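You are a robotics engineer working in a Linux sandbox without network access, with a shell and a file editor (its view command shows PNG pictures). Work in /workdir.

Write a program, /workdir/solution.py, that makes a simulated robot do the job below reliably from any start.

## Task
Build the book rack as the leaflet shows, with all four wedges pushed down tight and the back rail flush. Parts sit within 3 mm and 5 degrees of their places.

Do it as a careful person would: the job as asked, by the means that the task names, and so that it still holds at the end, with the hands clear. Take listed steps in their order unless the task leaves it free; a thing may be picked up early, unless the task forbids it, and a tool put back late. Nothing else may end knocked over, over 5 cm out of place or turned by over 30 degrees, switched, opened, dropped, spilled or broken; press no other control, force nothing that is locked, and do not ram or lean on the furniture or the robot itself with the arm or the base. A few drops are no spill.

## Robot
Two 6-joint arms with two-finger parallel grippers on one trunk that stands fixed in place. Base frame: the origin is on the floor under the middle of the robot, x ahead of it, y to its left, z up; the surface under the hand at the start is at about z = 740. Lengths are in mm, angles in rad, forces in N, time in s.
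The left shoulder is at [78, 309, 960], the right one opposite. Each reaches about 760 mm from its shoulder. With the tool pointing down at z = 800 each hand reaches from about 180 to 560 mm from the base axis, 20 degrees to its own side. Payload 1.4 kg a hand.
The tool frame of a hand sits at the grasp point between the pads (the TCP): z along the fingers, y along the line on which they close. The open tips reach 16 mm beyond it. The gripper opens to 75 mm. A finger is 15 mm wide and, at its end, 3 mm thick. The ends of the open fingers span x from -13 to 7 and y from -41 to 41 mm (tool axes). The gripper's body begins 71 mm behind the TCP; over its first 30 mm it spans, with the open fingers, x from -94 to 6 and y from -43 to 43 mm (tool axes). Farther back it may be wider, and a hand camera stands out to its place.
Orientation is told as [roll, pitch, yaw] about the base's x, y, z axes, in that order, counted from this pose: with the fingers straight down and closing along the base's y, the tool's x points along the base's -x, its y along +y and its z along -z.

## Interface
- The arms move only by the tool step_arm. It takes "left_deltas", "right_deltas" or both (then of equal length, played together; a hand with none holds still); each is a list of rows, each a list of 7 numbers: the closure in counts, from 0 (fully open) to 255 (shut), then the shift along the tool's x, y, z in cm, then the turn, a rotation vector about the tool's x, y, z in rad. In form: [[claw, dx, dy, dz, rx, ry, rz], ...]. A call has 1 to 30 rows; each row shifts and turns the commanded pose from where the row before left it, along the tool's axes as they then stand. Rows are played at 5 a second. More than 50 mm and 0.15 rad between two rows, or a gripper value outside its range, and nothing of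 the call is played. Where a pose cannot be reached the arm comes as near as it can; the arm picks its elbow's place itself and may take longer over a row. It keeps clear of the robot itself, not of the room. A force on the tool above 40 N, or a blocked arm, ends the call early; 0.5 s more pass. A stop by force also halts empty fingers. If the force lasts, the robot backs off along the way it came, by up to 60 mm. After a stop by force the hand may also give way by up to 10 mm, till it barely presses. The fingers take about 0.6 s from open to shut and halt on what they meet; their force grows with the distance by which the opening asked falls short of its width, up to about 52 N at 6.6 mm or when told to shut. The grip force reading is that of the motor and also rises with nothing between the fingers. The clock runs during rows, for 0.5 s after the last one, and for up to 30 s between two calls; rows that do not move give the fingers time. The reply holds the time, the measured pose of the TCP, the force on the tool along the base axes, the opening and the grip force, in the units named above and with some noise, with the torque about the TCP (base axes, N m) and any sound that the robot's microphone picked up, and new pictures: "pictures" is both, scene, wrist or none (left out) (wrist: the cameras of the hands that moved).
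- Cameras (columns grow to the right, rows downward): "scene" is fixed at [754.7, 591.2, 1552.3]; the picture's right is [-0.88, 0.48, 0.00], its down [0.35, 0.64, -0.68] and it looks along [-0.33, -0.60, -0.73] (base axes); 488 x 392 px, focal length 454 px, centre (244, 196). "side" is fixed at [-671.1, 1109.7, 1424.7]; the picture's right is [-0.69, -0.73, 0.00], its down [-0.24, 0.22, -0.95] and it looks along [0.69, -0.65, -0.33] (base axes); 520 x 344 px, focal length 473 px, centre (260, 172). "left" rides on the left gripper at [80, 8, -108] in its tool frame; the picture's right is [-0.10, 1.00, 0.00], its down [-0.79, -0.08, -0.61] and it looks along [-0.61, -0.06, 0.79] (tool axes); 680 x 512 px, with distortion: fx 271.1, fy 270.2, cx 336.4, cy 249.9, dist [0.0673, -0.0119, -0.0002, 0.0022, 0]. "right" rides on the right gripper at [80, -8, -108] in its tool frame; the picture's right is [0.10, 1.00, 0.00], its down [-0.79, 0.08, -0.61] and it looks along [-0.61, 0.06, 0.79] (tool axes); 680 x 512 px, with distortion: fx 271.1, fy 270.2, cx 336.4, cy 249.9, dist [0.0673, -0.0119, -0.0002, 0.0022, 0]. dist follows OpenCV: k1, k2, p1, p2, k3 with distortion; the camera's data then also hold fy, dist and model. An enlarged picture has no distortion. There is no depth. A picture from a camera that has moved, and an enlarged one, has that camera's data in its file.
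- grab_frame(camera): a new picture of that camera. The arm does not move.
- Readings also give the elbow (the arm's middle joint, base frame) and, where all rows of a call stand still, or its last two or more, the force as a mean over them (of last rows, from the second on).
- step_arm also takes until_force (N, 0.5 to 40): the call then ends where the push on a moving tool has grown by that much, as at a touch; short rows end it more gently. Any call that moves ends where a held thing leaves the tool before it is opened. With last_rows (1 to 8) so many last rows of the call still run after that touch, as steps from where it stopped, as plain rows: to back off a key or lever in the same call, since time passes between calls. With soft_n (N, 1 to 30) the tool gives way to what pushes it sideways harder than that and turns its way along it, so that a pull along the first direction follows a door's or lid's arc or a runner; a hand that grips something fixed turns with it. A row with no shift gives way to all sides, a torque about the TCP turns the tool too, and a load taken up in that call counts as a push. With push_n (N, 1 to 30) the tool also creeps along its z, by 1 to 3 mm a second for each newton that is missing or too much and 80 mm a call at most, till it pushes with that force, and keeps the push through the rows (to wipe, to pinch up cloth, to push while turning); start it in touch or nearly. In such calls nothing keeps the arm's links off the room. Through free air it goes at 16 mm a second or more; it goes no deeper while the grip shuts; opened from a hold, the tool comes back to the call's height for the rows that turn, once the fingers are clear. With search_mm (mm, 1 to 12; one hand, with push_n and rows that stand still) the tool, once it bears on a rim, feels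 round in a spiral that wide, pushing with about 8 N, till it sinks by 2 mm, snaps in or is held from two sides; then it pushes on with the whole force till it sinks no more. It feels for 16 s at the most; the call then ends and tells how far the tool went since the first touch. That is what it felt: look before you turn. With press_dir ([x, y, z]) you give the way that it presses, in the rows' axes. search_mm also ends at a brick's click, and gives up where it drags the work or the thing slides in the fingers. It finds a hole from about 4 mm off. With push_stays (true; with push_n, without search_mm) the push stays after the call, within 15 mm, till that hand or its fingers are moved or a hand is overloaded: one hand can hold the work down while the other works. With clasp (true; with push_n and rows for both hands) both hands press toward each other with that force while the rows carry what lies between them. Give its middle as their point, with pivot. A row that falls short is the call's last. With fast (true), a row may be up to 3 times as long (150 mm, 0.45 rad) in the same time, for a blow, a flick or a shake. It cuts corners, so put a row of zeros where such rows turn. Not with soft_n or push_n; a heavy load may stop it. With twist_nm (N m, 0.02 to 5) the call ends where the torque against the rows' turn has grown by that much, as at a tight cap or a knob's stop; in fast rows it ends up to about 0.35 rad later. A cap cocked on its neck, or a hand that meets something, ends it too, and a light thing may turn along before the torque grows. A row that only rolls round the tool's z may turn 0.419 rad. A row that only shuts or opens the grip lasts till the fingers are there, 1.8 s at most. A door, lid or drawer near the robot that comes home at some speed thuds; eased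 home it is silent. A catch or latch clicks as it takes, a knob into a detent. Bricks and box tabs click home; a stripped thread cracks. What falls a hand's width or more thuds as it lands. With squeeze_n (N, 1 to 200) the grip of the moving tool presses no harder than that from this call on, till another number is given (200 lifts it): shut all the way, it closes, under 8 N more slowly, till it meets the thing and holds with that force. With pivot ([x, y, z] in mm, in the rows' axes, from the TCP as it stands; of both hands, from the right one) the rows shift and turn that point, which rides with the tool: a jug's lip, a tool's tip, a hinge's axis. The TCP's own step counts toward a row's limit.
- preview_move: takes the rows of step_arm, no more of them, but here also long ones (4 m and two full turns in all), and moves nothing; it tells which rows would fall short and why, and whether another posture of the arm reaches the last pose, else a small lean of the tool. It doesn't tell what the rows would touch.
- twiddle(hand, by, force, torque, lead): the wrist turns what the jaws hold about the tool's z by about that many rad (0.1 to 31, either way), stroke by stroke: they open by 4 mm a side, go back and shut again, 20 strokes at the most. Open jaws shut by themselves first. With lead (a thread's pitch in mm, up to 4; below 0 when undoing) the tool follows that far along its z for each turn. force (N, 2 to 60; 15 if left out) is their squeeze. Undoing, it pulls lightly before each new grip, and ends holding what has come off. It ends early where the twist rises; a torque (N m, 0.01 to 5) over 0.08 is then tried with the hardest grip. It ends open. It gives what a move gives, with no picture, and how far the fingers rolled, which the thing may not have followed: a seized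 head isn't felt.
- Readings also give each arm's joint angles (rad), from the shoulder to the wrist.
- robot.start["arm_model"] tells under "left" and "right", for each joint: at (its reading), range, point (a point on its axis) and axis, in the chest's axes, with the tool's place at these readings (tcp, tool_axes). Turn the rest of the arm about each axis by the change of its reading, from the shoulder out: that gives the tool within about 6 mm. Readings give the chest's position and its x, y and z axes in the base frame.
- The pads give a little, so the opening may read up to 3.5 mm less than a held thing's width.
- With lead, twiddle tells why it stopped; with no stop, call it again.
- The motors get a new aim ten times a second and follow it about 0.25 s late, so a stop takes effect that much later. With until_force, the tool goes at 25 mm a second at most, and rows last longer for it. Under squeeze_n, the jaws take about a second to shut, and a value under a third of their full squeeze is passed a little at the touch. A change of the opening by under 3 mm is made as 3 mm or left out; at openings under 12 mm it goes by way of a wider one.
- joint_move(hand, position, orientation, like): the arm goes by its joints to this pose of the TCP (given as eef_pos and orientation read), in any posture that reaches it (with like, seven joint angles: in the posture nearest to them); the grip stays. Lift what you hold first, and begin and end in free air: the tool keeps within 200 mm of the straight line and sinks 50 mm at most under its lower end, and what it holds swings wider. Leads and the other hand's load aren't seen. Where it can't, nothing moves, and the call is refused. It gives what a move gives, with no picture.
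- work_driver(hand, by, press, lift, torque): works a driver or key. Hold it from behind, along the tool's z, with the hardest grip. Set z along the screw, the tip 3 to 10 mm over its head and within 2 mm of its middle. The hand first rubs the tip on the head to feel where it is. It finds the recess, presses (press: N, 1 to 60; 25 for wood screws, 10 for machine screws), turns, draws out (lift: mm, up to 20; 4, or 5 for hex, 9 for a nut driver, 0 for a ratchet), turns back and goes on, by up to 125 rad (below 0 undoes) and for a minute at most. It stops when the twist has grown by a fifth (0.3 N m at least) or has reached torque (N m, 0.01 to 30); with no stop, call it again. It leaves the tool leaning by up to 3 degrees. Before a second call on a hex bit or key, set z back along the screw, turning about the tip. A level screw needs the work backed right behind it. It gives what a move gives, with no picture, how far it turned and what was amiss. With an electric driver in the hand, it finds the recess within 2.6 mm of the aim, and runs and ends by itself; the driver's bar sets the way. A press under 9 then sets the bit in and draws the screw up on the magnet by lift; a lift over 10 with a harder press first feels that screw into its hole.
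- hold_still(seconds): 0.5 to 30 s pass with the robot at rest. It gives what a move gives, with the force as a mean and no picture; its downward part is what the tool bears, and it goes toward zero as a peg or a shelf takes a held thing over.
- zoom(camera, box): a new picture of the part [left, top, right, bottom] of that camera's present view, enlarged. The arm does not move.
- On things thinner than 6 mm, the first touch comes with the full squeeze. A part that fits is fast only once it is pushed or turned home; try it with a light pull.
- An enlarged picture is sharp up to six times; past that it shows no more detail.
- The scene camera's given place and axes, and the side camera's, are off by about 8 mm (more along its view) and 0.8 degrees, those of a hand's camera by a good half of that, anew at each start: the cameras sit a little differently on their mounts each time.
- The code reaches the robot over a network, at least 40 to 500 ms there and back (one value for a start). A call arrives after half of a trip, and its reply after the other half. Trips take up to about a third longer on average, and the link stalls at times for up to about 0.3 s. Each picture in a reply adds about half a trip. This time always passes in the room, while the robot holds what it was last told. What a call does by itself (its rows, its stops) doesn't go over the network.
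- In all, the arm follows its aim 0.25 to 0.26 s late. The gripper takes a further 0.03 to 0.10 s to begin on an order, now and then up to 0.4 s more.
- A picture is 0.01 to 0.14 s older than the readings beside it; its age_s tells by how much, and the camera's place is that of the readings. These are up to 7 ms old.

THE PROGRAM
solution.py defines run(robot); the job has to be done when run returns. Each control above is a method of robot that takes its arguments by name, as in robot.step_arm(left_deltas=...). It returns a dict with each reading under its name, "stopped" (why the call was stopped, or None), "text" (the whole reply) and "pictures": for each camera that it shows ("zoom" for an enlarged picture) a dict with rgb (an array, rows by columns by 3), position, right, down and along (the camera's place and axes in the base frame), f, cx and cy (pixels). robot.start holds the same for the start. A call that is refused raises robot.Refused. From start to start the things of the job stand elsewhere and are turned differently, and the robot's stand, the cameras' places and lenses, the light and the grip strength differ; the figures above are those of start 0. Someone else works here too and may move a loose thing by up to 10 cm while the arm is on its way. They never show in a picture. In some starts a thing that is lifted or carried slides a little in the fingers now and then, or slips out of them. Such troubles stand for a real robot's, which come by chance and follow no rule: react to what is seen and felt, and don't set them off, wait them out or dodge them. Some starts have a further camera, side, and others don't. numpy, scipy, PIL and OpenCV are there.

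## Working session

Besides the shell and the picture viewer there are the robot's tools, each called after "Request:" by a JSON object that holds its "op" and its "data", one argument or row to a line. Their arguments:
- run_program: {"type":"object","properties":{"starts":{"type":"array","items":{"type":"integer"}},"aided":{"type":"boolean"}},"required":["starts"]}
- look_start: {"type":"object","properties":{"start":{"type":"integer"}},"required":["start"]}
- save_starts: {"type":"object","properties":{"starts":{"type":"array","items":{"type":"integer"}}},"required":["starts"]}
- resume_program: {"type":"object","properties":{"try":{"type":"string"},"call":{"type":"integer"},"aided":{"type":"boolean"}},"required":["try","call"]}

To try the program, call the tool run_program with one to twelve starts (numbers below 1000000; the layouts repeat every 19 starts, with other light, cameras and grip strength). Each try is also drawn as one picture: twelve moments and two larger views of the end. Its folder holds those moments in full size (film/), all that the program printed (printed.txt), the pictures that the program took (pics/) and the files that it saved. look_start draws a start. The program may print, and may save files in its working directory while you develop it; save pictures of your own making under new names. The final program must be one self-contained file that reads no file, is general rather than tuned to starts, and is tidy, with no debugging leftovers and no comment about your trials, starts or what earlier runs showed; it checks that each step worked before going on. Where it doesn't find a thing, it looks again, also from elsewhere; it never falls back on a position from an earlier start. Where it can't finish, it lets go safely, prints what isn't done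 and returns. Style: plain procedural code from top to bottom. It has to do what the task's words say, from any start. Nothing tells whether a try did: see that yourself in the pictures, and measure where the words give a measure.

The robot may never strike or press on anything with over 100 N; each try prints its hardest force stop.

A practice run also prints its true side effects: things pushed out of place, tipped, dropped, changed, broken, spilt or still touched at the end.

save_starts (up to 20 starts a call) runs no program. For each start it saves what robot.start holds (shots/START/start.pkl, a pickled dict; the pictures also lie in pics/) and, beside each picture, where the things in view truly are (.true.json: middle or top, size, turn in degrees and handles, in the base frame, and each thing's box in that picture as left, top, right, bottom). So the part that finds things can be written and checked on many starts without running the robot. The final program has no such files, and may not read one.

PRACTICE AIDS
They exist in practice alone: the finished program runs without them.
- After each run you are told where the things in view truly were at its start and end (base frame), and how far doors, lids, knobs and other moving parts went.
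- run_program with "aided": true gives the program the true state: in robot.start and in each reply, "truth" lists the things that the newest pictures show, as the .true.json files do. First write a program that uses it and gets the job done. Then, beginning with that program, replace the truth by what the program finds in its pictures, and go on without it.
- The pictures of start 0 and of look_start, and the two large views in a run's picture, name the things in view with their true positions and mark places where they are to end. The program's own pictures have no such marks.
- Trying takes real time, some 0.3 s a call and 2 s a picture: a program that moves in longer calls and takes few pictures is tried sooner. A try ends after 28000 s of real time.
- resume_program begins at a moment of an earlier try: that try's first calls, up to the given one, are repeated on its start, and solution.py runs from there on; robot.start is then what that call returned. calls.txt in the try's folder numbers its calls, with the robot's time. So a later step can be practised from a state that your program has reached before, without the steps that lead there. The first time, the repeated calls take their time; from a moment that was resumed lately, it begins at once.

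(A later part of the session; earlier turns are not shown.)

Request:
{"op": "run_program", "data": {
  "starts": [144,161,162,154,166,167,168,169,170,171,172,173]
}}

```text
start 144: the program ran to its end; ended at 1064 s after 431 calls; force stops 0; side effects: none; picture: runs/045_start144/film.png
truly, at the start (base frame, mm): maple shelf middle [508.0, 88.0, 759.0], turned -101.0 degrees; walnut end board middle [515.0, 355.0, 806.0], turned -90.0 degrees; walnut end board middle [515.0, -215.0, 806.0], turned -90.0 degrees; cherry wedge middle [340.0, 360.0, 782.0], turned -90.0 degrees; cherry wedge middle [340.0, 310.0, 782.0], turned -90.0 degrees; cherry wedge middle [340.0, 260.0, 782.0], turned -90.0 degrees; cherry wedge middle [340.0, 210.0, 782.0], turned -90.0 degrees; cherry divider middle [515.0, -285.0, 793.0], turned -90.0 degrees; notched back rail middle [364.0, 11.0, 754.0], turned 86.0 degrees; cherry cap middle [370.0, 590.0, 749.0], turned -90.0 degrees
truly, at the end (base frame, mm): maple shelf middle [354.0, -24.0, 759.0], turned -92.0 degrees; walnut end board middle [359.0, 94.0, 800.0], turned -92.0 degrees; walnut end board middle [350.0, -141.0, 800.0], turned -92.0 degrees; cherry wedge middle [381.0, -157.0, 784.0], turned -92.0 degrees; cherry wedge middle [317.0, -155.0, 784.0], turned 88.0 degrees; cherry wedge middle [391.0, 107.0, 784.0], turned -92.0 degrees; cherry wedge middle [327.0, 110.0, 783.0], turned -92.0 degrees; cherry divider middle [354.0, -24.0, 814.0], turned -92.0 degrees; notched back rail middle [402.0, -26.0, 846.0], turned 88.0 degrees
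The book rack is built.
calls 431 pics 108 t 1063.5 real 1417

start 161: the program ran to its end; ended at 1029 s after 451 calls; force stops 0; side effects: none; picture: runs/045_start161/film.png
truly, at the start (base frame, mm): maple shelf middle [565.0, 182.0, 759.0], turned 134.0 degrees; walnut end board middle [565.0, 355.0, 806.0], turned -90.0 degrees; walnut end board middle [565.0, -215.0, 806.0], turned -90.0 degrees; cherry wedge middle [390.0, 360.0, 782.0], turned -90.0 degrees; cherry wedge middle [390.0, 310.0, 782.0], turned -90.0 degrees; cherry wedge middle [390.0, 260.0, 782.0], turned -90.0 degrees; cherry wedge middle [390.0, 210.0, 782.0], turned -90.0 degrees; cherry divider middle [565.0, -285.0, 793.0], turned -90.0 degrees; notched back rail middle [404.0, -173.0, 754.0], turned 78.0 degrees
truly, at the end (base frame, mm): maple shelf middle [400.0, -21.0, 759.0], turned 88.0 degrees; walnut end board middle [403.0, 97.0, 800.0], turned -92.0 degrees; walnut end board middle [397.0, -138.0, 800.0], turned -92.0 degrees; cherry wedge middle [428.0, -154.0, 784.0], turned -92.0 degrees; cherry wedge middle [364.0, -152.0, 783.0], turned -92.0 degrees; cherry wedge middle [436.0, 111.0, 783.0], turned -92.0 degrees; cherry wedge middle [372.0, 112.0, 783.0], turned -92.0 degrees; cherry divider middle [400.0, -21.0, 814.0], turned -92.0 degrees; notched back rail middle [448.0, -22.0, 846.0], turned 88.0 degrees; cherry cap middle [420.0, 590.0, 749.0], turned -90.0 degrees; notched strip middle [420.0, 700.0, 748.0], turned -90.0 degrees; grooved post middle [420.0, 830.0, 826.0], turned 180.0 degrees
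Trouble: the shelf is not where it was
The book rack is built.
calls 451 pics 110 t 1028.6 real 1410

start 162: the program ran to its end; ended at 1034 s after 458 calls; force stops 0; side effects: none; picture: runs/045_start162/film.png
truly, at the start (base frame, mm): maple shelf middle [563.0, -43.0, 759.0], turned -55.0 degrees; walnut end board middle [565.0, 305.0, 806.0], turned -90.0 degrees; walnut end board middle [565.0, -265.0, 806.0], turned -90.0 degrees; cherry wedge middle [390.0, 310.0, 782.0], turned -90.0 degrees; cherry wedge middle [390.0, 260.0, 782.0], turned -90.0 degrees; cherry wedge middle [390.0, 210.0, 782.0], turned -90.0 degrees; cherry wedge middle [390.0, 160.0, 782.0], turned -90.0 degrees; cherry divider middle [565.0, -335.0, 793.0], turned -90.0 degrees; notched back rail middle [357.0, -125.0, 754.0], turned -102.0 degrees
truly, at the end (base frame, mm): maple shelf middle [404.0, -73.0, 759.0], turned -89.0 degrees; walnut end board middle [403.0, 44.0, 800.0], turned -89.0 degrees; walnut end board middle [406.0, -191.0, 800.0], turned -89.0 degrees; cherry wedge middle [437.0, -205.0, 784.0], turned -90.0 degrees; cherry wedge middle [373.0, -206.0, 784.0], turned 91.0 degrees; cherry wedge middle [435.0, 59.0, 783.0], turned -89.0 degrees; cherry wedge middle [371.0, 59.0, 783.0], turned -89.0 degrees; cherry divider middle [404.0, -73.0, 814.0], turned -89.0 degrees; notched back rail middle [452.0, -73.0, 846.0], turned -89.0 degrees; cherry cap middle [420.0, 540.0, 749.0], turned -90.0 degrees; notched strip middle [420.0, 650.0, 748.0], turned -90.0 degrees; grooved post middle [420.0, 780.0, 826.0], turned 180.0 degrees; cherry cap middle [475.0, 540.0, 749.0], turned -90.0 degrees
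The book rack is built.
calls 458 pics 108 t 1034.3 real 1411

start 154: the program ran to its end; ended at 1159 s after 518 calls; force stops 0; side effects: none; picture: runs/045_start154/film.png
truly, at the start (base frame, mm): maple shelf middle [560.0, 56.0, 759.0], turned -81.0 degrees; walnut end board middle [565.0, 305.0, 806.0], turned -90.0 degrees; walnut end board middle [565.0, -265.0, 806.0], turned -90.0 degrees; cherry wedge middle [390.0, 310.0, 782.0], turned -90.0 degrees; cherry wedge middle [390.0, 260.0, 782.0], turned -90.0 degrees; cherry wedge middle [390.0, 210.0, 782.0], turned -90.0 degrees; cherry wedge middle [390.0, 160.0, 782.0], turned -90.0 degrees; cherry divider middle [565.0, -335.0, 793.0], turned -90.0 degrees; notched back rail middle [412.0, -241.0, 754.0], turned -104.0 degrees; cherry cap middle [420.0, 540.0, 749.0], turned -90.0 degrees; cherry cap middle [475.0, 540.0, 749.0], turned -90.0 degrees; notched strip middle [420.0, 650.0, 748.0], turned -90.0 degrees; cherry cap middle [530.0, 540.0, 749.0], turned -90.0 degrees; notched strip middle [475.0, 650.0, 748.0], turned -90.0 degrees; grooved post middle [420.0, 780.0, 826.0], turned -180.0 degrees; notched strip middle [530.0, 650.0, 748.0], turned -90.0 degrees
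truly, at the end (base frame, mm): maple shelf middle [405.0, -68.0, 759.0], turned -89.0 degrees; walnut end board middle [404.0, 49.0, 800.0], turned -89.0 degrees; walnut end board middle [407.0, -186.0, 800.0], turned -89.0 degrees; cherry wedge middle [439.0, -200.0, 784.0], turned -89.0 degrees; cherry wedge middle [375.0, -201.0, 784.0], turned 91.0 degrees; cherry wedge middle [436.0, 64.0, 783.0], turned -89.0 degrees; cherry wedge middle [372.0, 64.0, 783.0], turned -89.0 degrees; cherry divider middle [406.0, -68.0, 814.0], turned -89.0 degrees; notched back rail middle [454.0, -68.0, 846.0], turned -89.0 degrees; cherry cap middle [420.0, 540.0, 749.0], turned -90.0 degrees; notched strip middle [420.0, 650.0, 748.0], turned -90.0 degrees; grooved post middle [420.0, 780.0, 826.0], turned -180.0 degrees; cherry cap middle [475.0, 540.0, 749.0], turned -90.0 degrees; notched strip middle [475.0, 650.0, 748.0], turned -90.0 degrees
Trouble: the wedge 3 does not go in
The book rack is built.
calls 518 pics 126 t 1158.7 real 1612

start 166: the program ran to its end; ended at 1050 s after 461 calls; force stops 0; side effects: none; picture: runs/045_start166/film.png
truly, at the start (base frame, mm): maple shelf middle [568.0, -21.0, 759.0], turned -71.0 degrees; walnut end board middle [565.0, 305.0, 806.0], turned -90.0 degrees; walnut end board middle [565.0, -265.0, 806.0], turned -90.0 degrees; cherry wedge middle [390.0, 310.0, 782.0], turned -90.0 degrees; cherry wedge middle [390.0, 260.0, 782.0], turned -90.0 degrees; cherry wedge middle [390.0, 210.0, 782.0], turned -90.0 degrees; cherry wedge middle [390.0, 160.0, 782.0], turned -90.0 degrees; cherry divider middle [565.0, -335.0, 793.0], turned -90.0 degrees; notched back rail middle [384.0,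 -147.0, 754.0], turned 79.0 degrees
truly, at the end (base frame, mm): maple shelf middle [398.0, -74.0, 759.0], turned -92.0 degrees; walnut end board middle [403.0, 44.0, 800.0], turned -92.0 degrees; walnut end board middle [394.0, -191.0, 800.0], turned -92.0 degrees; cherry wedge middle [425.0, -207.0, 784.0], turned -92.0 degrees; cherry wedge middle [360.0, -204.0, 783.0], turned 88.0 degrees; cherry wedge middle [435.0, 57.0, 783.0], turned -92.0 degrees; cherry wedge middle [372.0, 60.0, 784.0], turned -92.0 degrees; cherry divider middle [399.0, -73.0, 814.0], turned -92.0 degrees; notched back rail middle [447.0, -76.0, 846.0], turned 88.0 degrees; cherry cap middle [420.0, 540.0, 749.0], turned -90.0 degrees; notched strip middle [420.0, 650.0, 748.0], turned -90.0 degrees; grooved post middle [420.0, 780.0, 826.0], turned -180.0 degrees; cherry cap middle [475.0, 540.0, 749.0], turned -90.0 degrees; notched strip middle [475.0, 650.0, 748.0], turned -90.0 degrees
The book rack is built.
calls 461 pics 111 t 1049.8 real 1464

start 167: the program ran to its end; ended at 1013 s after 449 calls; force stops 0; side effects: none; picture: runs/045_start167/film.png
truly, at the start (base frame, mm): maple shelf middle [465.0, 176.0, 759.0], turned 87.0 degrees; walnut end board middle [515.0, 355.0, 806.0], turned -90.0 degrees; walnut end board middle [515.0, -215.0, 806.0], turned -90.0 degrees; cherry wedge middle [340.0, 360.0, 782.0], turned -90.0 degrees; cherry wedge middle [340.0, 310.0, 782.0], turned -90.0 degrees; cherry wedge middle [340.0, 260.0, 782.0], turned -90.0 degrees; cherry wedge middle [340.0, 210.0, 782.0], turned -90.0 degrees; cherry divider middle [515.0, -285.0, 793.0], turned -90.0 degrees; notched back rail middle [333.0, -169.0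, 754.0], turned 107.0 degrees; book rack leaflet middle [696.0, 104.0, 873.0], turned -83.0 degrees; cherry cap middle [370.0, 590.0, 749.0], turned -90.0 degrees
truly, at the end (base frame, mm): maple shelf middle [349.0, -20.0, 759.0], turned 90.0 degrees; walnut end board middle [350.0, 97.0, 800.0], turned -90.0 degrees; walnut end board middle [349.0, -138.0, 800.0], turned -90.0 degrees; cherry wedge middle [381.0, -153.0, 784.0], turned 90.0 degrees; cherry wedge middle [316.0, -152.0, 783.0], turned 90.0 degrees; cherry wedge middle [382.0, 112.0, 783.0], turned -90.0 degrees; cherry wedge middle [318.0, 112.0, 783.0], turned -90.0 degrees; cherry divider middle [350.0, -20.0, 814.0], turned -90.0 degrees; notched back rail middle [398.0, -20.0, 846.0], turned 90.0 degrees; cherry cap middle [370.0, 590.0, 749.0], turned -90.0 degrees; notched strip middle [370.0, 700.0, 748.0], turned -90.0 degrees; cherry cap middle [425.0, 590.0, 749.0], turned -90.0 degrees; grooved post middle [370.0, 830.0, 826.0], turned -180.0 degrees; notched strip middle [425.0, 700.0, 748.0], turned -90.0 degrees; cherry cap middle [480.0, 590.0, 749.0], turned -90.0 degrees
The book rack is built.
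calls 449 pics 108 t 1013.1 real 1370

start 168: the program ran to its end; ended at 970 s after 434 calls; force stops 0; side effects: none; picture: runs/045_start168/film.png
truly, at the start (base frame, mm): maple shelf middle [545.0, -61.0, 759.0], turned 108.0 degrees; walnut end board middle [515.0, 255.0, 806.0], turned -90.0 degrees; walnut end board middle [515.0, -315.0, 806.0], turned -90.0 degrees; cherry wedge middle [340.0, 260.0, 782.0], turned -90.0 degrees; cherry wedge middle [340.0, 210.0, 782.0], turned -90.0 degrees; cherry wedge middle [340.0, 160.0, 782.0], turned -90.0 degrees; cherry wedge middle [340.0, 110.0, 782.0], turned -90.0 degrees; cherry divider middle [515.0, -385.0, 793.0], turned -90.0 degrees; notched back rail middle [315.0, -62.0, 754.0], turned -74.0 degrees
truly, at the end (base frame, mm): maple shelf middle [348.0, -118.0, 759.0], turned 89.0 degrees; walnut end board middle [349.0, -1.0, 800.0], turned -91.0 degrees; walnut end board middle [347.0, -236.0, 800.0], turned -91.0 degrees; cherry wedge middle [378.0, -251.0, 784.0], turned 89.0 degrees; cherry wedge middle [314.0, -250.0, 784.0], turned -91.0 degrees; cherry wedge middle [382.0, 14.0, 784.0], turned -91.0 degrees; cherry wedge middle [318.0, 15.0, 783.0], turned -91.0 degrees; cherry divider middle [348.0, -118.0, 814.0], turned -91.0 degrees; notched back rail middle [396.0, -119.0, 846.0], turned -91.0 degrees; grooved post middle [370.0, 730.0, 826.0], turned -180.0 degrees; notched strip middle [370.0, 600.0, 748.0], turned -90.0 degrees; cherry cap middle [370.0, 490.0, 749.0], turned -90.0 degrees; grooved post middle [435.0, 730.0, 826.0], turned 90.0 degrees; notched strip middle [425.0, 600.0, 748.0], turned -90.0 degrees; cherry cap middle [425.0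, 490.0, 749.0], turned -90.0 degrees; notched strip middle [480.0, 600.0, 748.0], turned -90.0 degrees
The book rack is built.
calls 434 pics 103 t 969.8 real 1324

start 169: the program ran to its end; ended at 949 s after 452 calls; force stops 0; side effects: none; picture: runs/045_start169/film.png
truly, at the start (base frame, mm): maple shelf middle [569.0, 79.0, 759.0], turned 134.0 degrees; walnut end board middle [565.0, 305.0, 806.0], turned -90.0 degrees; walnut end board middle [565.0, -265.0, 806.0], turned -90.0 degrees; cherry wedge middle [390.0, 310.0, 782.0], turned -90.0 degrees; cherry wedge middle [390.0, 260.0, 782.0], turned -90.0 degrees; cherry wedge middle [390.0, 210.0, 782.0], turned -90.0 degrees; cherry wedge middle [390.0, 160.0, 782.0], turned -90.0 degrees; cherry divider middle [565.0, -335.0, 793.0], turned -90.0 degrees; notched back rail middle [355.0, -89.0, 754.0], turned -97.0 degrees; cherry cap middle [420.0, 540.0, 749.0], turned -90.0 degrees; cherry cap middle [475.0, 540.0, 749.0], turned -90.0 degrees; notched strip middle [420.0, 650.0, 748.0], turned -90.0 degrees; cherry cap middle [530.0, 540.0, 749.0], turned -90.0 degrees; notched strip middle [475.0, 650.0, 748.0], turned -90.0 degrees; grooved post middle [420.0, 780.0, 826.0], turned -180.0 degrees; notched strip middle [530.0, 650.0, 748.0], turned -90.0 degrees
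truly, at the end (base frame, mm): maple shelf middle [395.0, -70.0, 759.0], turned 88.0 degrees; walnut end board middle [399.0, 47.0, 800.0], turned -92.0 degrees; walnut end board middle [392.0, -188.0, 800.0], turned -92.0 degrees; cherry wedge middle [423.0, -204.0, 784.0], turned 88.0 degrees; cherry wedge middle [359.0, -202.0, 783.0], turned -92.0 degrees; cherry wedge middle [431.0, 61.0, 784.0], turned -92.0 degrees; cherry wedge middle [367.0, 63.0, 783.0], turned -92.0 degrees; cherry divider middle [396.0, -70.0, 814.0], turned -92.0 degrees; notched back rail middle [444.0, -72.0, 846.0], turned -91.0 degrees; cherry cap middle [420.0, 540.0, 749.0], turned -90.0 degrees; notched strip middle [420.0, 650.0, 748.0], turned -90.0 degrees; grooved post middle [420.0, 780.0, 826.0], turned -180.0 degrees; cherry cap middle [475.0, 540.0, 749.0], turned -90.0 degrees
The book rack is built.
calls 452 pics 110 t 948.6 real 1322

start 170: the program ran to its end; ended at 992 s after 451 calls; force stops 0; side effects: none; picture: runs/045_start170/film.png
truly, at the start (base frame, mm): maple shelf middle [548.0, 151.0, 759.0], turned -73.0 degrees; walnut end board middle [515.0, 405.0, 806.0], turned -90.0 degrees; walnut end board middle [515.0, -165.0, 806.0], turned -90.0 degrees; cherry wedge middle [340.0, 410.0, 782.0], turned -90.0 degrees; cherry wedge middle [340.0, 360.0, 782.0], turned -90.0 degrees; cherry wedge middle [340.0, 310.0, 782.0], turned -90.0 degrees; cherry wedge middle [340.0, 260.0, 782.0], turned -90.0 degrees; cherry divider middle [515.0, -235.0, 793.0], turned -90.0 degrees; notched back rail middle [345.0, -11.0, 754.0], turned 114.0 degrees
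truly, at the end (base frame, mm): maple shelf middle [351.0, 30.0, 759.0], turned -91.0 degrees; walnut end board middle [353.0, 148.0, 800.0], turned -91.0 degrees; walnut end board middle [349.0, -87.0, 800.0], turned -91.0 degrees; cherry wedge middle [380.0, -103.0, 783.0], turned -91.0 degrees; cherry wedge middle [316.0, -101.0, 784.0], turned 89.0 degrees; cherry wedge middle [386.0, 162.0, 784.0], turned -91.0 degrees; cherry wedge middle [322.0, 163.0, 783.0], turned -91.0 degrees; cherry divider middle [351.0, 30.0, 814.0], turned -91.0 degrees; notched back rail middle [399.0, 29.0, 846.0], turned 89.0 degrees; cherry cap middle [370.0, 640.0, 749.0], turned -90.0 degrees; notched strip middle [370.0, 750.0, 748.0], turned -90.0 degrees; cherry cap middle [425.0, 640.0, 749.0], turned -90.0 degrees; grooved post middle [370.0, 880.0, 826.0], turned 180.0 degrees; notched strip middle [425.0, 750.0, 748.0], turned -90.0 degrees; cherry cap middle [480.0, 640.0, 749.0], turned -90.0 degrees
The book rack is built.
calls 451 pics 112 t 991.5 real 1365

start 171: the program ran to its end; ended at 1024 s after 442 calls; force stops 0; side effects: none; picture: runs/045_start171/film.png
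truly, at the start (base frame, mm): maple shelf middle [577.0, -40.0, 759.0], turned 57.0 degrees; walnut end board middle [565.0, 255.0, 806.0], turned -90.0 degrees; walnut end board middle [565.0, -315.0, 806.0], turned -90.0 degrees; cherry wedge middle [390.0, 260.0, 782.0], turned -90.0 degrees; cherry wedge middle [390.0, 210.0, 782.0], turned -90.0 degrees; cherry wedge middle [390.0, 160.0, 782.0], turned -90.0 degrees; cherry wedge middle [390.0, 110.0, 782.0], turned -90.0 degrees; cherry divider middle [565.0, -385.0, 793.0], turned -90.0 degrees; notched back rail middle [377.0, -312.0, 754.0], turned -108.0 degrees; cherry cap middle [420.0, 490.0, 749.0], turned -90.0 degrees; cherry cap middle [475.0, 490.0, 749.0], turned -90.0 degrees; notched strip middle [420.0, 600.0, 748.0], turned -90.0 degrees; cherry cap middle [530.0, 490.0, 749.0], turned -90.0 degrees; notched strip middle [475.0, 600.0, 748.0], turned -90.0 degrees; grooved post middle [420.0, 730.0, 826.0], turned 180.0 degrees; notched strip middle [530.0, 600.0, 748.0], turned -90.0 degrees
truly, at the end (base frame, mm): maple shelf middle [400.0, -123.0, 759.0], turned 90.0 degrees; walnut end board middle [399.0, -5.0, 800.0], turned -90.0 degrees; walnut end board middle [401.0, -240.0, 800.0], turned -90.0 degrees; cherry wedge middle [433.0, -255.0, 783.0], turned 90.0 degrees; cherry wedge middle [368.0, -255.0, 783.0], turned -90.0 degrees; cherry wedge middle [431.0, 10.0, 783.0], turned -90.0 degrees; cherry wedge middle [367.0, 9.0, 783.0], turned -90.0 degrees; cherry divider middle [400.0, -123.0, 814.0], turned -90.0 degrees; notched back rail middle [448.0, -123.0, 846.0], turned -90.0 degrees; grooved post middle [420.0, 730.0, 826.0], turned 180.0 degrees; notched strip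 middle [420.0, 600.0, 748.0], turned -90.0 degrees; cherry cap middle [420.0, 490.0, 749.0], turned -90.0 degrees; notched strip middle [475.0, 600.0, 748.0], turned -90.0 degrees; grooved post middle [485.0, 730.0, 826.0], turned 90.0 degrees
The book rack is built.
calls 442 pics 107 t 1023.5 real 1410

start 172: the program ran to its end; ended at 1011 s after 445 calls; force stops 0; side effects: none; picture: runs/045_start172/film.png
truly, at the start (base frame, mm): maple shelf middle [554.0, 58.0, 759.0], turned 85.0 degrees; walnut end board middle [565.0, 355.0, 806.0], turned -90.0 degrees; walnut end board middle [565.0, -215.0, 806.0], turned -90.0 degrees; cherry wedge middle [390.0, 360.0, 782.0], turned -90.0 degrees; cherry wedge middle [390.0, 310.0, 782.0], turned -90.0 degrees; cherry wedge middle [390.0, 260.0, 782.0], turned -90.0 degrees; cherry wedge middle [390.0, 210.0, 782.0], turned -90.0 degrees; cherry divider middle [565.0, -285.0, 793.0], turned -90.0 degrees; notched back rail middle [398.0, -60.0, 754.0], turned 91.0 degrees; notched strip middle [420.0, 700.0, 748.0], turned -90.0 degrees; cherry cap middle [530.0, 590.0, 749.0], turned -90.0 degrees; notched strip middle [475.0, 700.0, 748.0], turned -90.0 degrees; cherry cap middle [585.0, 590.0, 749.0], turned -90.0 degrees; grooved post middle [420.0, 830.0, 826.0], turned 180.0 degrees; notched strip middle [530.0, 700.0, 748.0], turned -90.0 degrees
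truly, at the end (base frame, mm): maple shelf middle [407.0, -18.0, 759.0], turned 90.0 degrees; walnut end board middle [406.0, 99.0, 800.0], turned -90.0 degrees; walnut end board middle [408.0, -136.0, 800.0], turned -90.0 degrees; cherry wedge middle [440.0, -151.0, 784.0], turned -90.0 degrees; cherry wedge middle [376.0, -151.0, 783.0], turned 90.0 degrees; cherry wedge middle [438.0, 114.0, 784.0], turned -90.0 degrees; cherry wedge middle [375.0, 114.0, 783.0], turned -90.0 degrees; cherry divider middle [407.0, -18.0, 814.0], turned -89.0 degrees; notched back rail middle [456.0, -18.0, 846.0], turned 90.0 degrees; cherry cap middle [420.0, 590.0, 749.0], turned -90.0 degrees; notched strip middle [420.0, 700.0, 748.0], turned -90.0 degrees; cherry cap middle [475.0, 590.0, 749.0], turned -90.0 degrees; grooved post middle [420.0, 830.0, 826.0], turned 180.0 degrees
The book rack is built.
calls 445 pics 110 t 1011.2 real 1401

start 173: the program ran to its end; ended at 979 s after 451 calls; force stops 0; side effects: none; picture: runs/045_start173/film.png
truly, at the start (base frame, mm): maple shelf middle [560.0, 56.0, 759.0], turned -81.0 degrees; walnut end board middle [565.0, 305.0, 806.0], turned -90.0 degrees; walnut end board middle [565.0, -265.0, 806.0], turned -90.0 degrees; cherry wedge middle [390.0, 310.0, 782.0], turned -90.0 degrees; cherry wedge middle [390.0, 260.0, 782.0], turned -90.0 degrees; cherry wedge middle [390.0, 210.0, 782.0], turned -90.0 degrees; cherry wedge middle [390.0, 160.0, 782.0], turned -90.0 degrees; cherry divider middle [565.0, -335.0, 793.0], turned -90.0 degrees; notched back rail middle [412.0, -241.0, 754.0], turned -104.0 degrees; cherry cap middle [420.0, 540.0, 749.0], turned -90.0 degrees; cherry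 cap middle [475.0, 540.0, 749.0], turned -90.0 degrees; notched strip middle [420.0, 650.0, 748.0], turned -90.0 degrees; cherry cap middle [530.0, 540.0, 749.0], turned -90.0 degrees; notched strip middle [475.0, 650.0, 748.0], turned -90.0 degrees; grooved post middle [420.0, 780.0, 826.0], turned -180.0 degrees; notched strip middle [530.0, 650.0, 748.0], turned -90.0 degrees
truly, at the end (base frame, mm): maple shelf middle [396.0, -67.0, 759.0], turned -91.0 degrees; walnut end board middle [397.0, 50.0, 800.0], turned -91.0 degrees; walnut end board middle [396.0, -185.0, 800.0], turned -91.0 degrees; cherry wedge middle [427.0, -200.0, 784.0], turned -91.0 degrees; cherry wedge middle [363.0, -199.0, 783.0], turned 89.0 degrees; cherry wedge middle [430.0, 65.0, 784.0], turned -91.0 degrees; cherry wedge middle [366.0, 66.0, 783.0], turned -91.0 degrees; cherry divider middle [397.0, -67.0, 814.0], turned -90.0 degrees; notched back rail middle [445.0, -68.0, 846.0], turned -90.0 degrees; cherry cap middle [420.0, 540.0, 749.0], turned -90.0 degrees; notched strip middle [420.0, 650.0, 748.0], turned -90.0 degrees; grooved post middle [420.0, 780.0, 826.0], turned -180.0 degrees; cherry cap middle [475.0, 540.0, 749.0], turned -90.0 degrees; notched strip middle [475.0, 650.0, 748.0], turned -90.0 degrees
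The book rack is built.
calls 451 pics 107 t 979.0 real 1381
```

```bash
cd /workdir; python3 dev/sum.py 045; for r in 041 045; do cat runs/${r}_*/dev.txt | grep " settle " | python3 -c "
import sys,re,numpy as np
d=np.array([[float(x) for x in re.findall(r'-?\d+\.?\d*',l.split('[')[2])] for l in sys.stdin]);print(len(d),np.percentile(d[:,0],[50,75,90,99]))"; done;  awk '$1>=215 && $1<=330' runs/045_start154/dev.txt | grep -E " (hover|in|grip|grasp|closed|dropped|TROUBLE) " | cut -c1-190
```

```text
045_start144 drag lb153 rb148 s-0.6 s0.1 sq(117.6,117.7) flush1.5
045_start154 drag lb152 rb148 s-0.8 s-0.7 w3-miss(8,-4,-3)@244 w3-miss(17,-4,-3)@255 w3-miss(11,-4,-4)@265 w3-miss(13,-3,-3)@276 w3-miss(9,-4,-4)@286 <286 the wedge 3 does not go in> sq(117.3,117.8) flush1.3
045_start161 <41 the shelf is not where it was> drag lb147 rb147 s0.3 s0.4 sq(117.3,117.6) flush0.9
045_start162 drag lb151 rb149 s-0.6 s-0.6 sq(117.2,117.7) flush1.4
045_start166 drag lb153 rb150 s-0.1 s0.3 sq(117.4,117.9) flush1.4
045_start167 drag lb154 rb153 s-0.3 s-0.1 sq(117.4,117.2) r-grasp[-0.66, 3.27, -0.98] flush1.0
045_start168 drag lb150 rb152 s-0.9 sq(117.1,117.7) flush1.1
045_start169 drag lb147 rb149 s-0.2 w4-press21 s-0.2 d-grasp[-2.83, 0.12, -3.71] sq(117.4,117.7) flush0.9
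045_start170 drag lb151 rb152 s-0.7 s0.0 sq(117.8,117.8) flush0.9
045_start171 drag lb156 rb152 s-0.7 w3-grasp[4.43, 3.21, -0.37] w1-grasp[-0.42, -3.24, -0.72] sq(117.5,117.8) flush1.0
045_start172 drag lb148 rb148 s-0.0 s0.2 sq(117.3,117.8) flush1.0
045_start173 drag lb148 rb150 s-0.1 s0.1 sq(117.2,117.5) flush1.4
820 [1.89   3.06   4.32   6.6872]
599 [1.49   2.185  3.174  5.2206]
222 522 grip wedge 3 0.0 right 0
228 537 grasp error [-1.36  0.49 -1.99 -0.06 -0.17  0.03]
229 539 closed 9.1 [-1.2   0.57 -2.12 -0.06 -0.17  0.03]
239 572 hover [-1.05 -4.89 -1.99 -3.44  0.27 -0.72]
244 582 in [ 8.09 -3.94 -3.42 -2.34 -1.59 -1.14]
249 590 hover [-0.8  -0.93  1.29  0.04  0.38 -0.17]
255 600 in [16.51 -3.93 -3.4  -1.15 -2.77 -0.67]
260 609 hover [ 0.84 -0.72  0.5   0.28  0.11  0.16]
265 618 in [11.03 -4.   -3.55 -1.02 -1.67 -0.65]
270 626 hover [ 0.76 -0.06  0.54  0.27  0.01 -0.02]
276 636 in [13.27 -3.41 -3.47 -1.19 -2.3  -1.05]
281 645 hover [-0.15 -0.48  0.86  0.07  0.31 -0.13]
286 654 in [ 9.43 -3.87 -3.5  -1.18 -1.42 -0.75]
286 654 TROUBLE the wedge 3 does not go in
302 698 hover [ 0.37 -1.21  0.89 -0.48  0.17 -0.33]
307 708 in [  0.56   0.61 -19.48   0.09  -0.35  -0.09]
310 711 dropped [ -32.07 -129.44    6.13    0.01   -6.15  179.72]
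321 734 grip wedge 2 0.0 left 0
329 754 grasp error [ 0.64 -0.46 -0.8   0.06  0.33 -0.46]
330 756 closed 9.1 [ 0.51 -0.26 -0.81  0.01  0.38 -0.37]
```

```bash
cd /workdir; ls runs/045_start154/ov | awk -F. '$1>=226 && $1<=310 && $2=="jpg"' | tr '\n' ' '; awk '$1>=222 && $1<=310' runs/045_start154/dev.txt | grep " see " | cut -c1-220; cat dev/rv.py
```

```text
0227.jpg 0235.jpg 0239.jpg 0244.jpg 0247.jpg 0249.jpg 0255.jpg 0258.jpg 0260.jpg 0265.jpg 0268.jpg 0270.jpg 0276.jpg 0279.jpg 0281.jpg 0286.jpg 0294.jpg 0299.jpg 0302.jpg 0307.jpg 0310.jpg 225 530 see right camera shelf:178/4/0.70/2 shelf:178/8/0.71/1 shelf:178/28/0.71/1 rightB:129/0/0.91/5 leftB:87/1/0.97/3 rail:63/0/1.00/1 stands:31/0/0.99/1 divider:14/0/0.89/0 w3:51/0/1.00/2
227 534 see right camera shelf:249/4/0.89/3 rightB:114/0/0.89/2 leftB:106/1/0.77/0 rail:35/0/1.00/0 stands:21/0/0.94/0 w3:54/0/1.00/0
235 563 see right camera shelf:182/8/0.96/1 rightB:336/1/0.75/3 leftB:43/0/0.57/1 w4:91/1/0.97/2 w3:65/4/1.00/0
239 572 see right camera shelf:172/6/0.94/1 rightB:259/1/0.69/1 leftB:25/0/0.87/9 w4:94/0/0.97/1 w3:67/4/1.00/4
244 582 see right camera shelf:189/20/0.88/8 rightB:296/1/0.71/3 leftB:27/1/1.00/7 w4:104/0/0.92/1 w3:48/2/0.96/0
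247 586 see right camera shelf:188/18/0.96/1 rightB:309/1/0.79/5 leftB:32/1/0.73/3 w4:80/0/0.91/1 w3:71/0/0.98/0
249 590 see right camera shelf:169/5/0.96/1 rightB:274/1/0.77/2 leftB:30/0/0.84/2 w4:84/0/0.94/1 w3:69/0/0.99/0
255 600 see right camera shelf:196/21/0.90/5 rightB:317/1/0.72/2 w4:105/0/0.87/0 leftB:20/1/0.74/2 w3:48/1/0.96/0
258 605 see right camera shelf:179/19/0.97/1 rightB:319/1/0.76/5 leftB:33/1/0.79/3 w4:83/0/0.90/0 w3:72/0/0.99/0
260 609 see right camera shelf:168/5/0.94/0 rightB:267/0/0.77/3 leftB:30/0/0.84/1 w4:83/0/0.94/0 w3:69/0/0.99/0
265 618 see right camera shelf:193/20/0.91/6 rightB:303/1/0.73/2 w4:97/0/0.77/0 leftB:20/1/0.88/4 w3:41/0/0.98/0
268 622 see right camera shelf:190/19/0.95/2 rightB:318/1/0.77/3 leftB:33/1/0.79/1 w4:83/0/0.97/0 w3:71/0/0.98/0
270 626 see right camera shelf:169/5/0.96/1 rightB:263/0/0.73/1 leftB:31/0/0.85/0 w4:81/0/0.95/0 w3:68/0/0.98/0
276 636 see right camera shelf:193/20/0.90/4 rightB:309/1/0.73/2 leftB:20/1/0.81/3 w4:106/0/0.89/0 w3:52/0/0.96/0
279 641 see right camera shelf:191/19/0.95/1 rightB:320/1/0.80/2 leftB:34/1/0.81/0 w4:83/0/0.95/0 w3:72/0/0.98/0
281 645 see right camera shelf:169/5/0.94/1 rightB:264/0/0.76/1 leftB:30/0/0.84/0 w4:81/0/0.95/0 w3:69/0/0.99/0
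286 654 see right camera shelf:190/20/0.91/5 rightB:301/1/0.74/2 leftB:24/1/0.95/2 w4:97/0/0.86/0 w3:47/0/0.96/0
294 675 see left camera shelf:218/4/0.80/1 shelf:218/7/0.80/0 leftB:119/0/0.88/6 rightB:63/0/0.91/4 rail:46/0/0.96/4 stands:14/0/1.00/0 divider:23/0/0.87/0 w3:19/2/0.45/10
299 693 see right camera shelf:204/7/0.96/4 rightB:325/0/0.76/1 leftB:43/0/0.81/1 w4:81/0/0.90/0 stands:49/0/1.00/1 w3:73/11/0.96/0
302 698 see right camera shelf:178/6/0.96/0 rightB:268/0/0.79/1 leftB:30/0/0.72/2 w4:86/0/0.94/0 w3:70/1/0.99/0
307 708 see right camera shelf:186/20/0.90/1 rightB:251/1/0.77/0 leftB:12/1/1.00/1 w4:103/0/0.81/1 w3:52/1/0.98/0
310 711 see right camera shelf:185/4/0.95/11 rightB:241/1/0.77/0 leftB:15/0/0.82/1 w4:98/0/0.76/0 w3:65/10/0.84/0
"""re-match a saved view: rv.py run call [x0 y0 x1 y1 scale]"""
import sys,pickle;sys.path.insert(0,'/workdir/dev')
import sol,dbg,hook,glob
from sol import *
def load(run,n):
    st,cam,K,png=pickle.load(open(glob.glob('/workdir/runs/%s*/ov/%04d.pkl'%(run,int(n)))[0],'rb'))
    hook.restore(st);rgb=cv2.imdecode(png,1)
    v=view_of(cam.split()[0],dict(rgb=rgb,f=K[0,0],fy=K[1,1],cx=K[0,2]+.5,cy=K[1,2]+.5))
    return mask_robot(v)
if __name__=='__main__':
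    ims=[]
    for a in sys.argv[2:]:
        a=[int(x) for x in a.split(',')]
        v=load(sys.argv[1],a[0]);match_all(v);print(dbg.lg(v))
        if len(a)>1:
            s=a[5];ims.append(dbg.overlay(v,s)[a[2]*s:a[4]*s,a[1]*s:a[3]*s])
        else: ims.append(dbg.overlay(v))
    dbg.sheet(ims,min(2,len(ims)))
```

```bash
cd /workdir; python3 dev/rv.py 045_start154 235,200,100,520,380,3 239,200,100,520,380,3 255,200,100,520,380,3 302,200,100,520,380,3
```

```text
shelf:182/8/0.96/1 rightB:336/1/0.75/3 leftB:43/0/0.57/1 w4:91/1/0.97/2 w3:65/4/1.00/0
shelf:172/6/0.94/1 rightB:259/1/0.69/1 leftB:25/0/0.87/9 w4:94/0/0.97/1 w3:67/4/1.00/4
shelf:196/21/0.90/5 rightB:317/1/0.72/2 w4:105/0/0.87/0 leftB:20/1/0.74/2 w3:48/1/0.96/0
shelf:178/6/0.96/0 rightB:268/0/0.79/1 leftB:30/0/0.72/2 w4:86/0/0.94/0 w3:70/1/0.99/0
```

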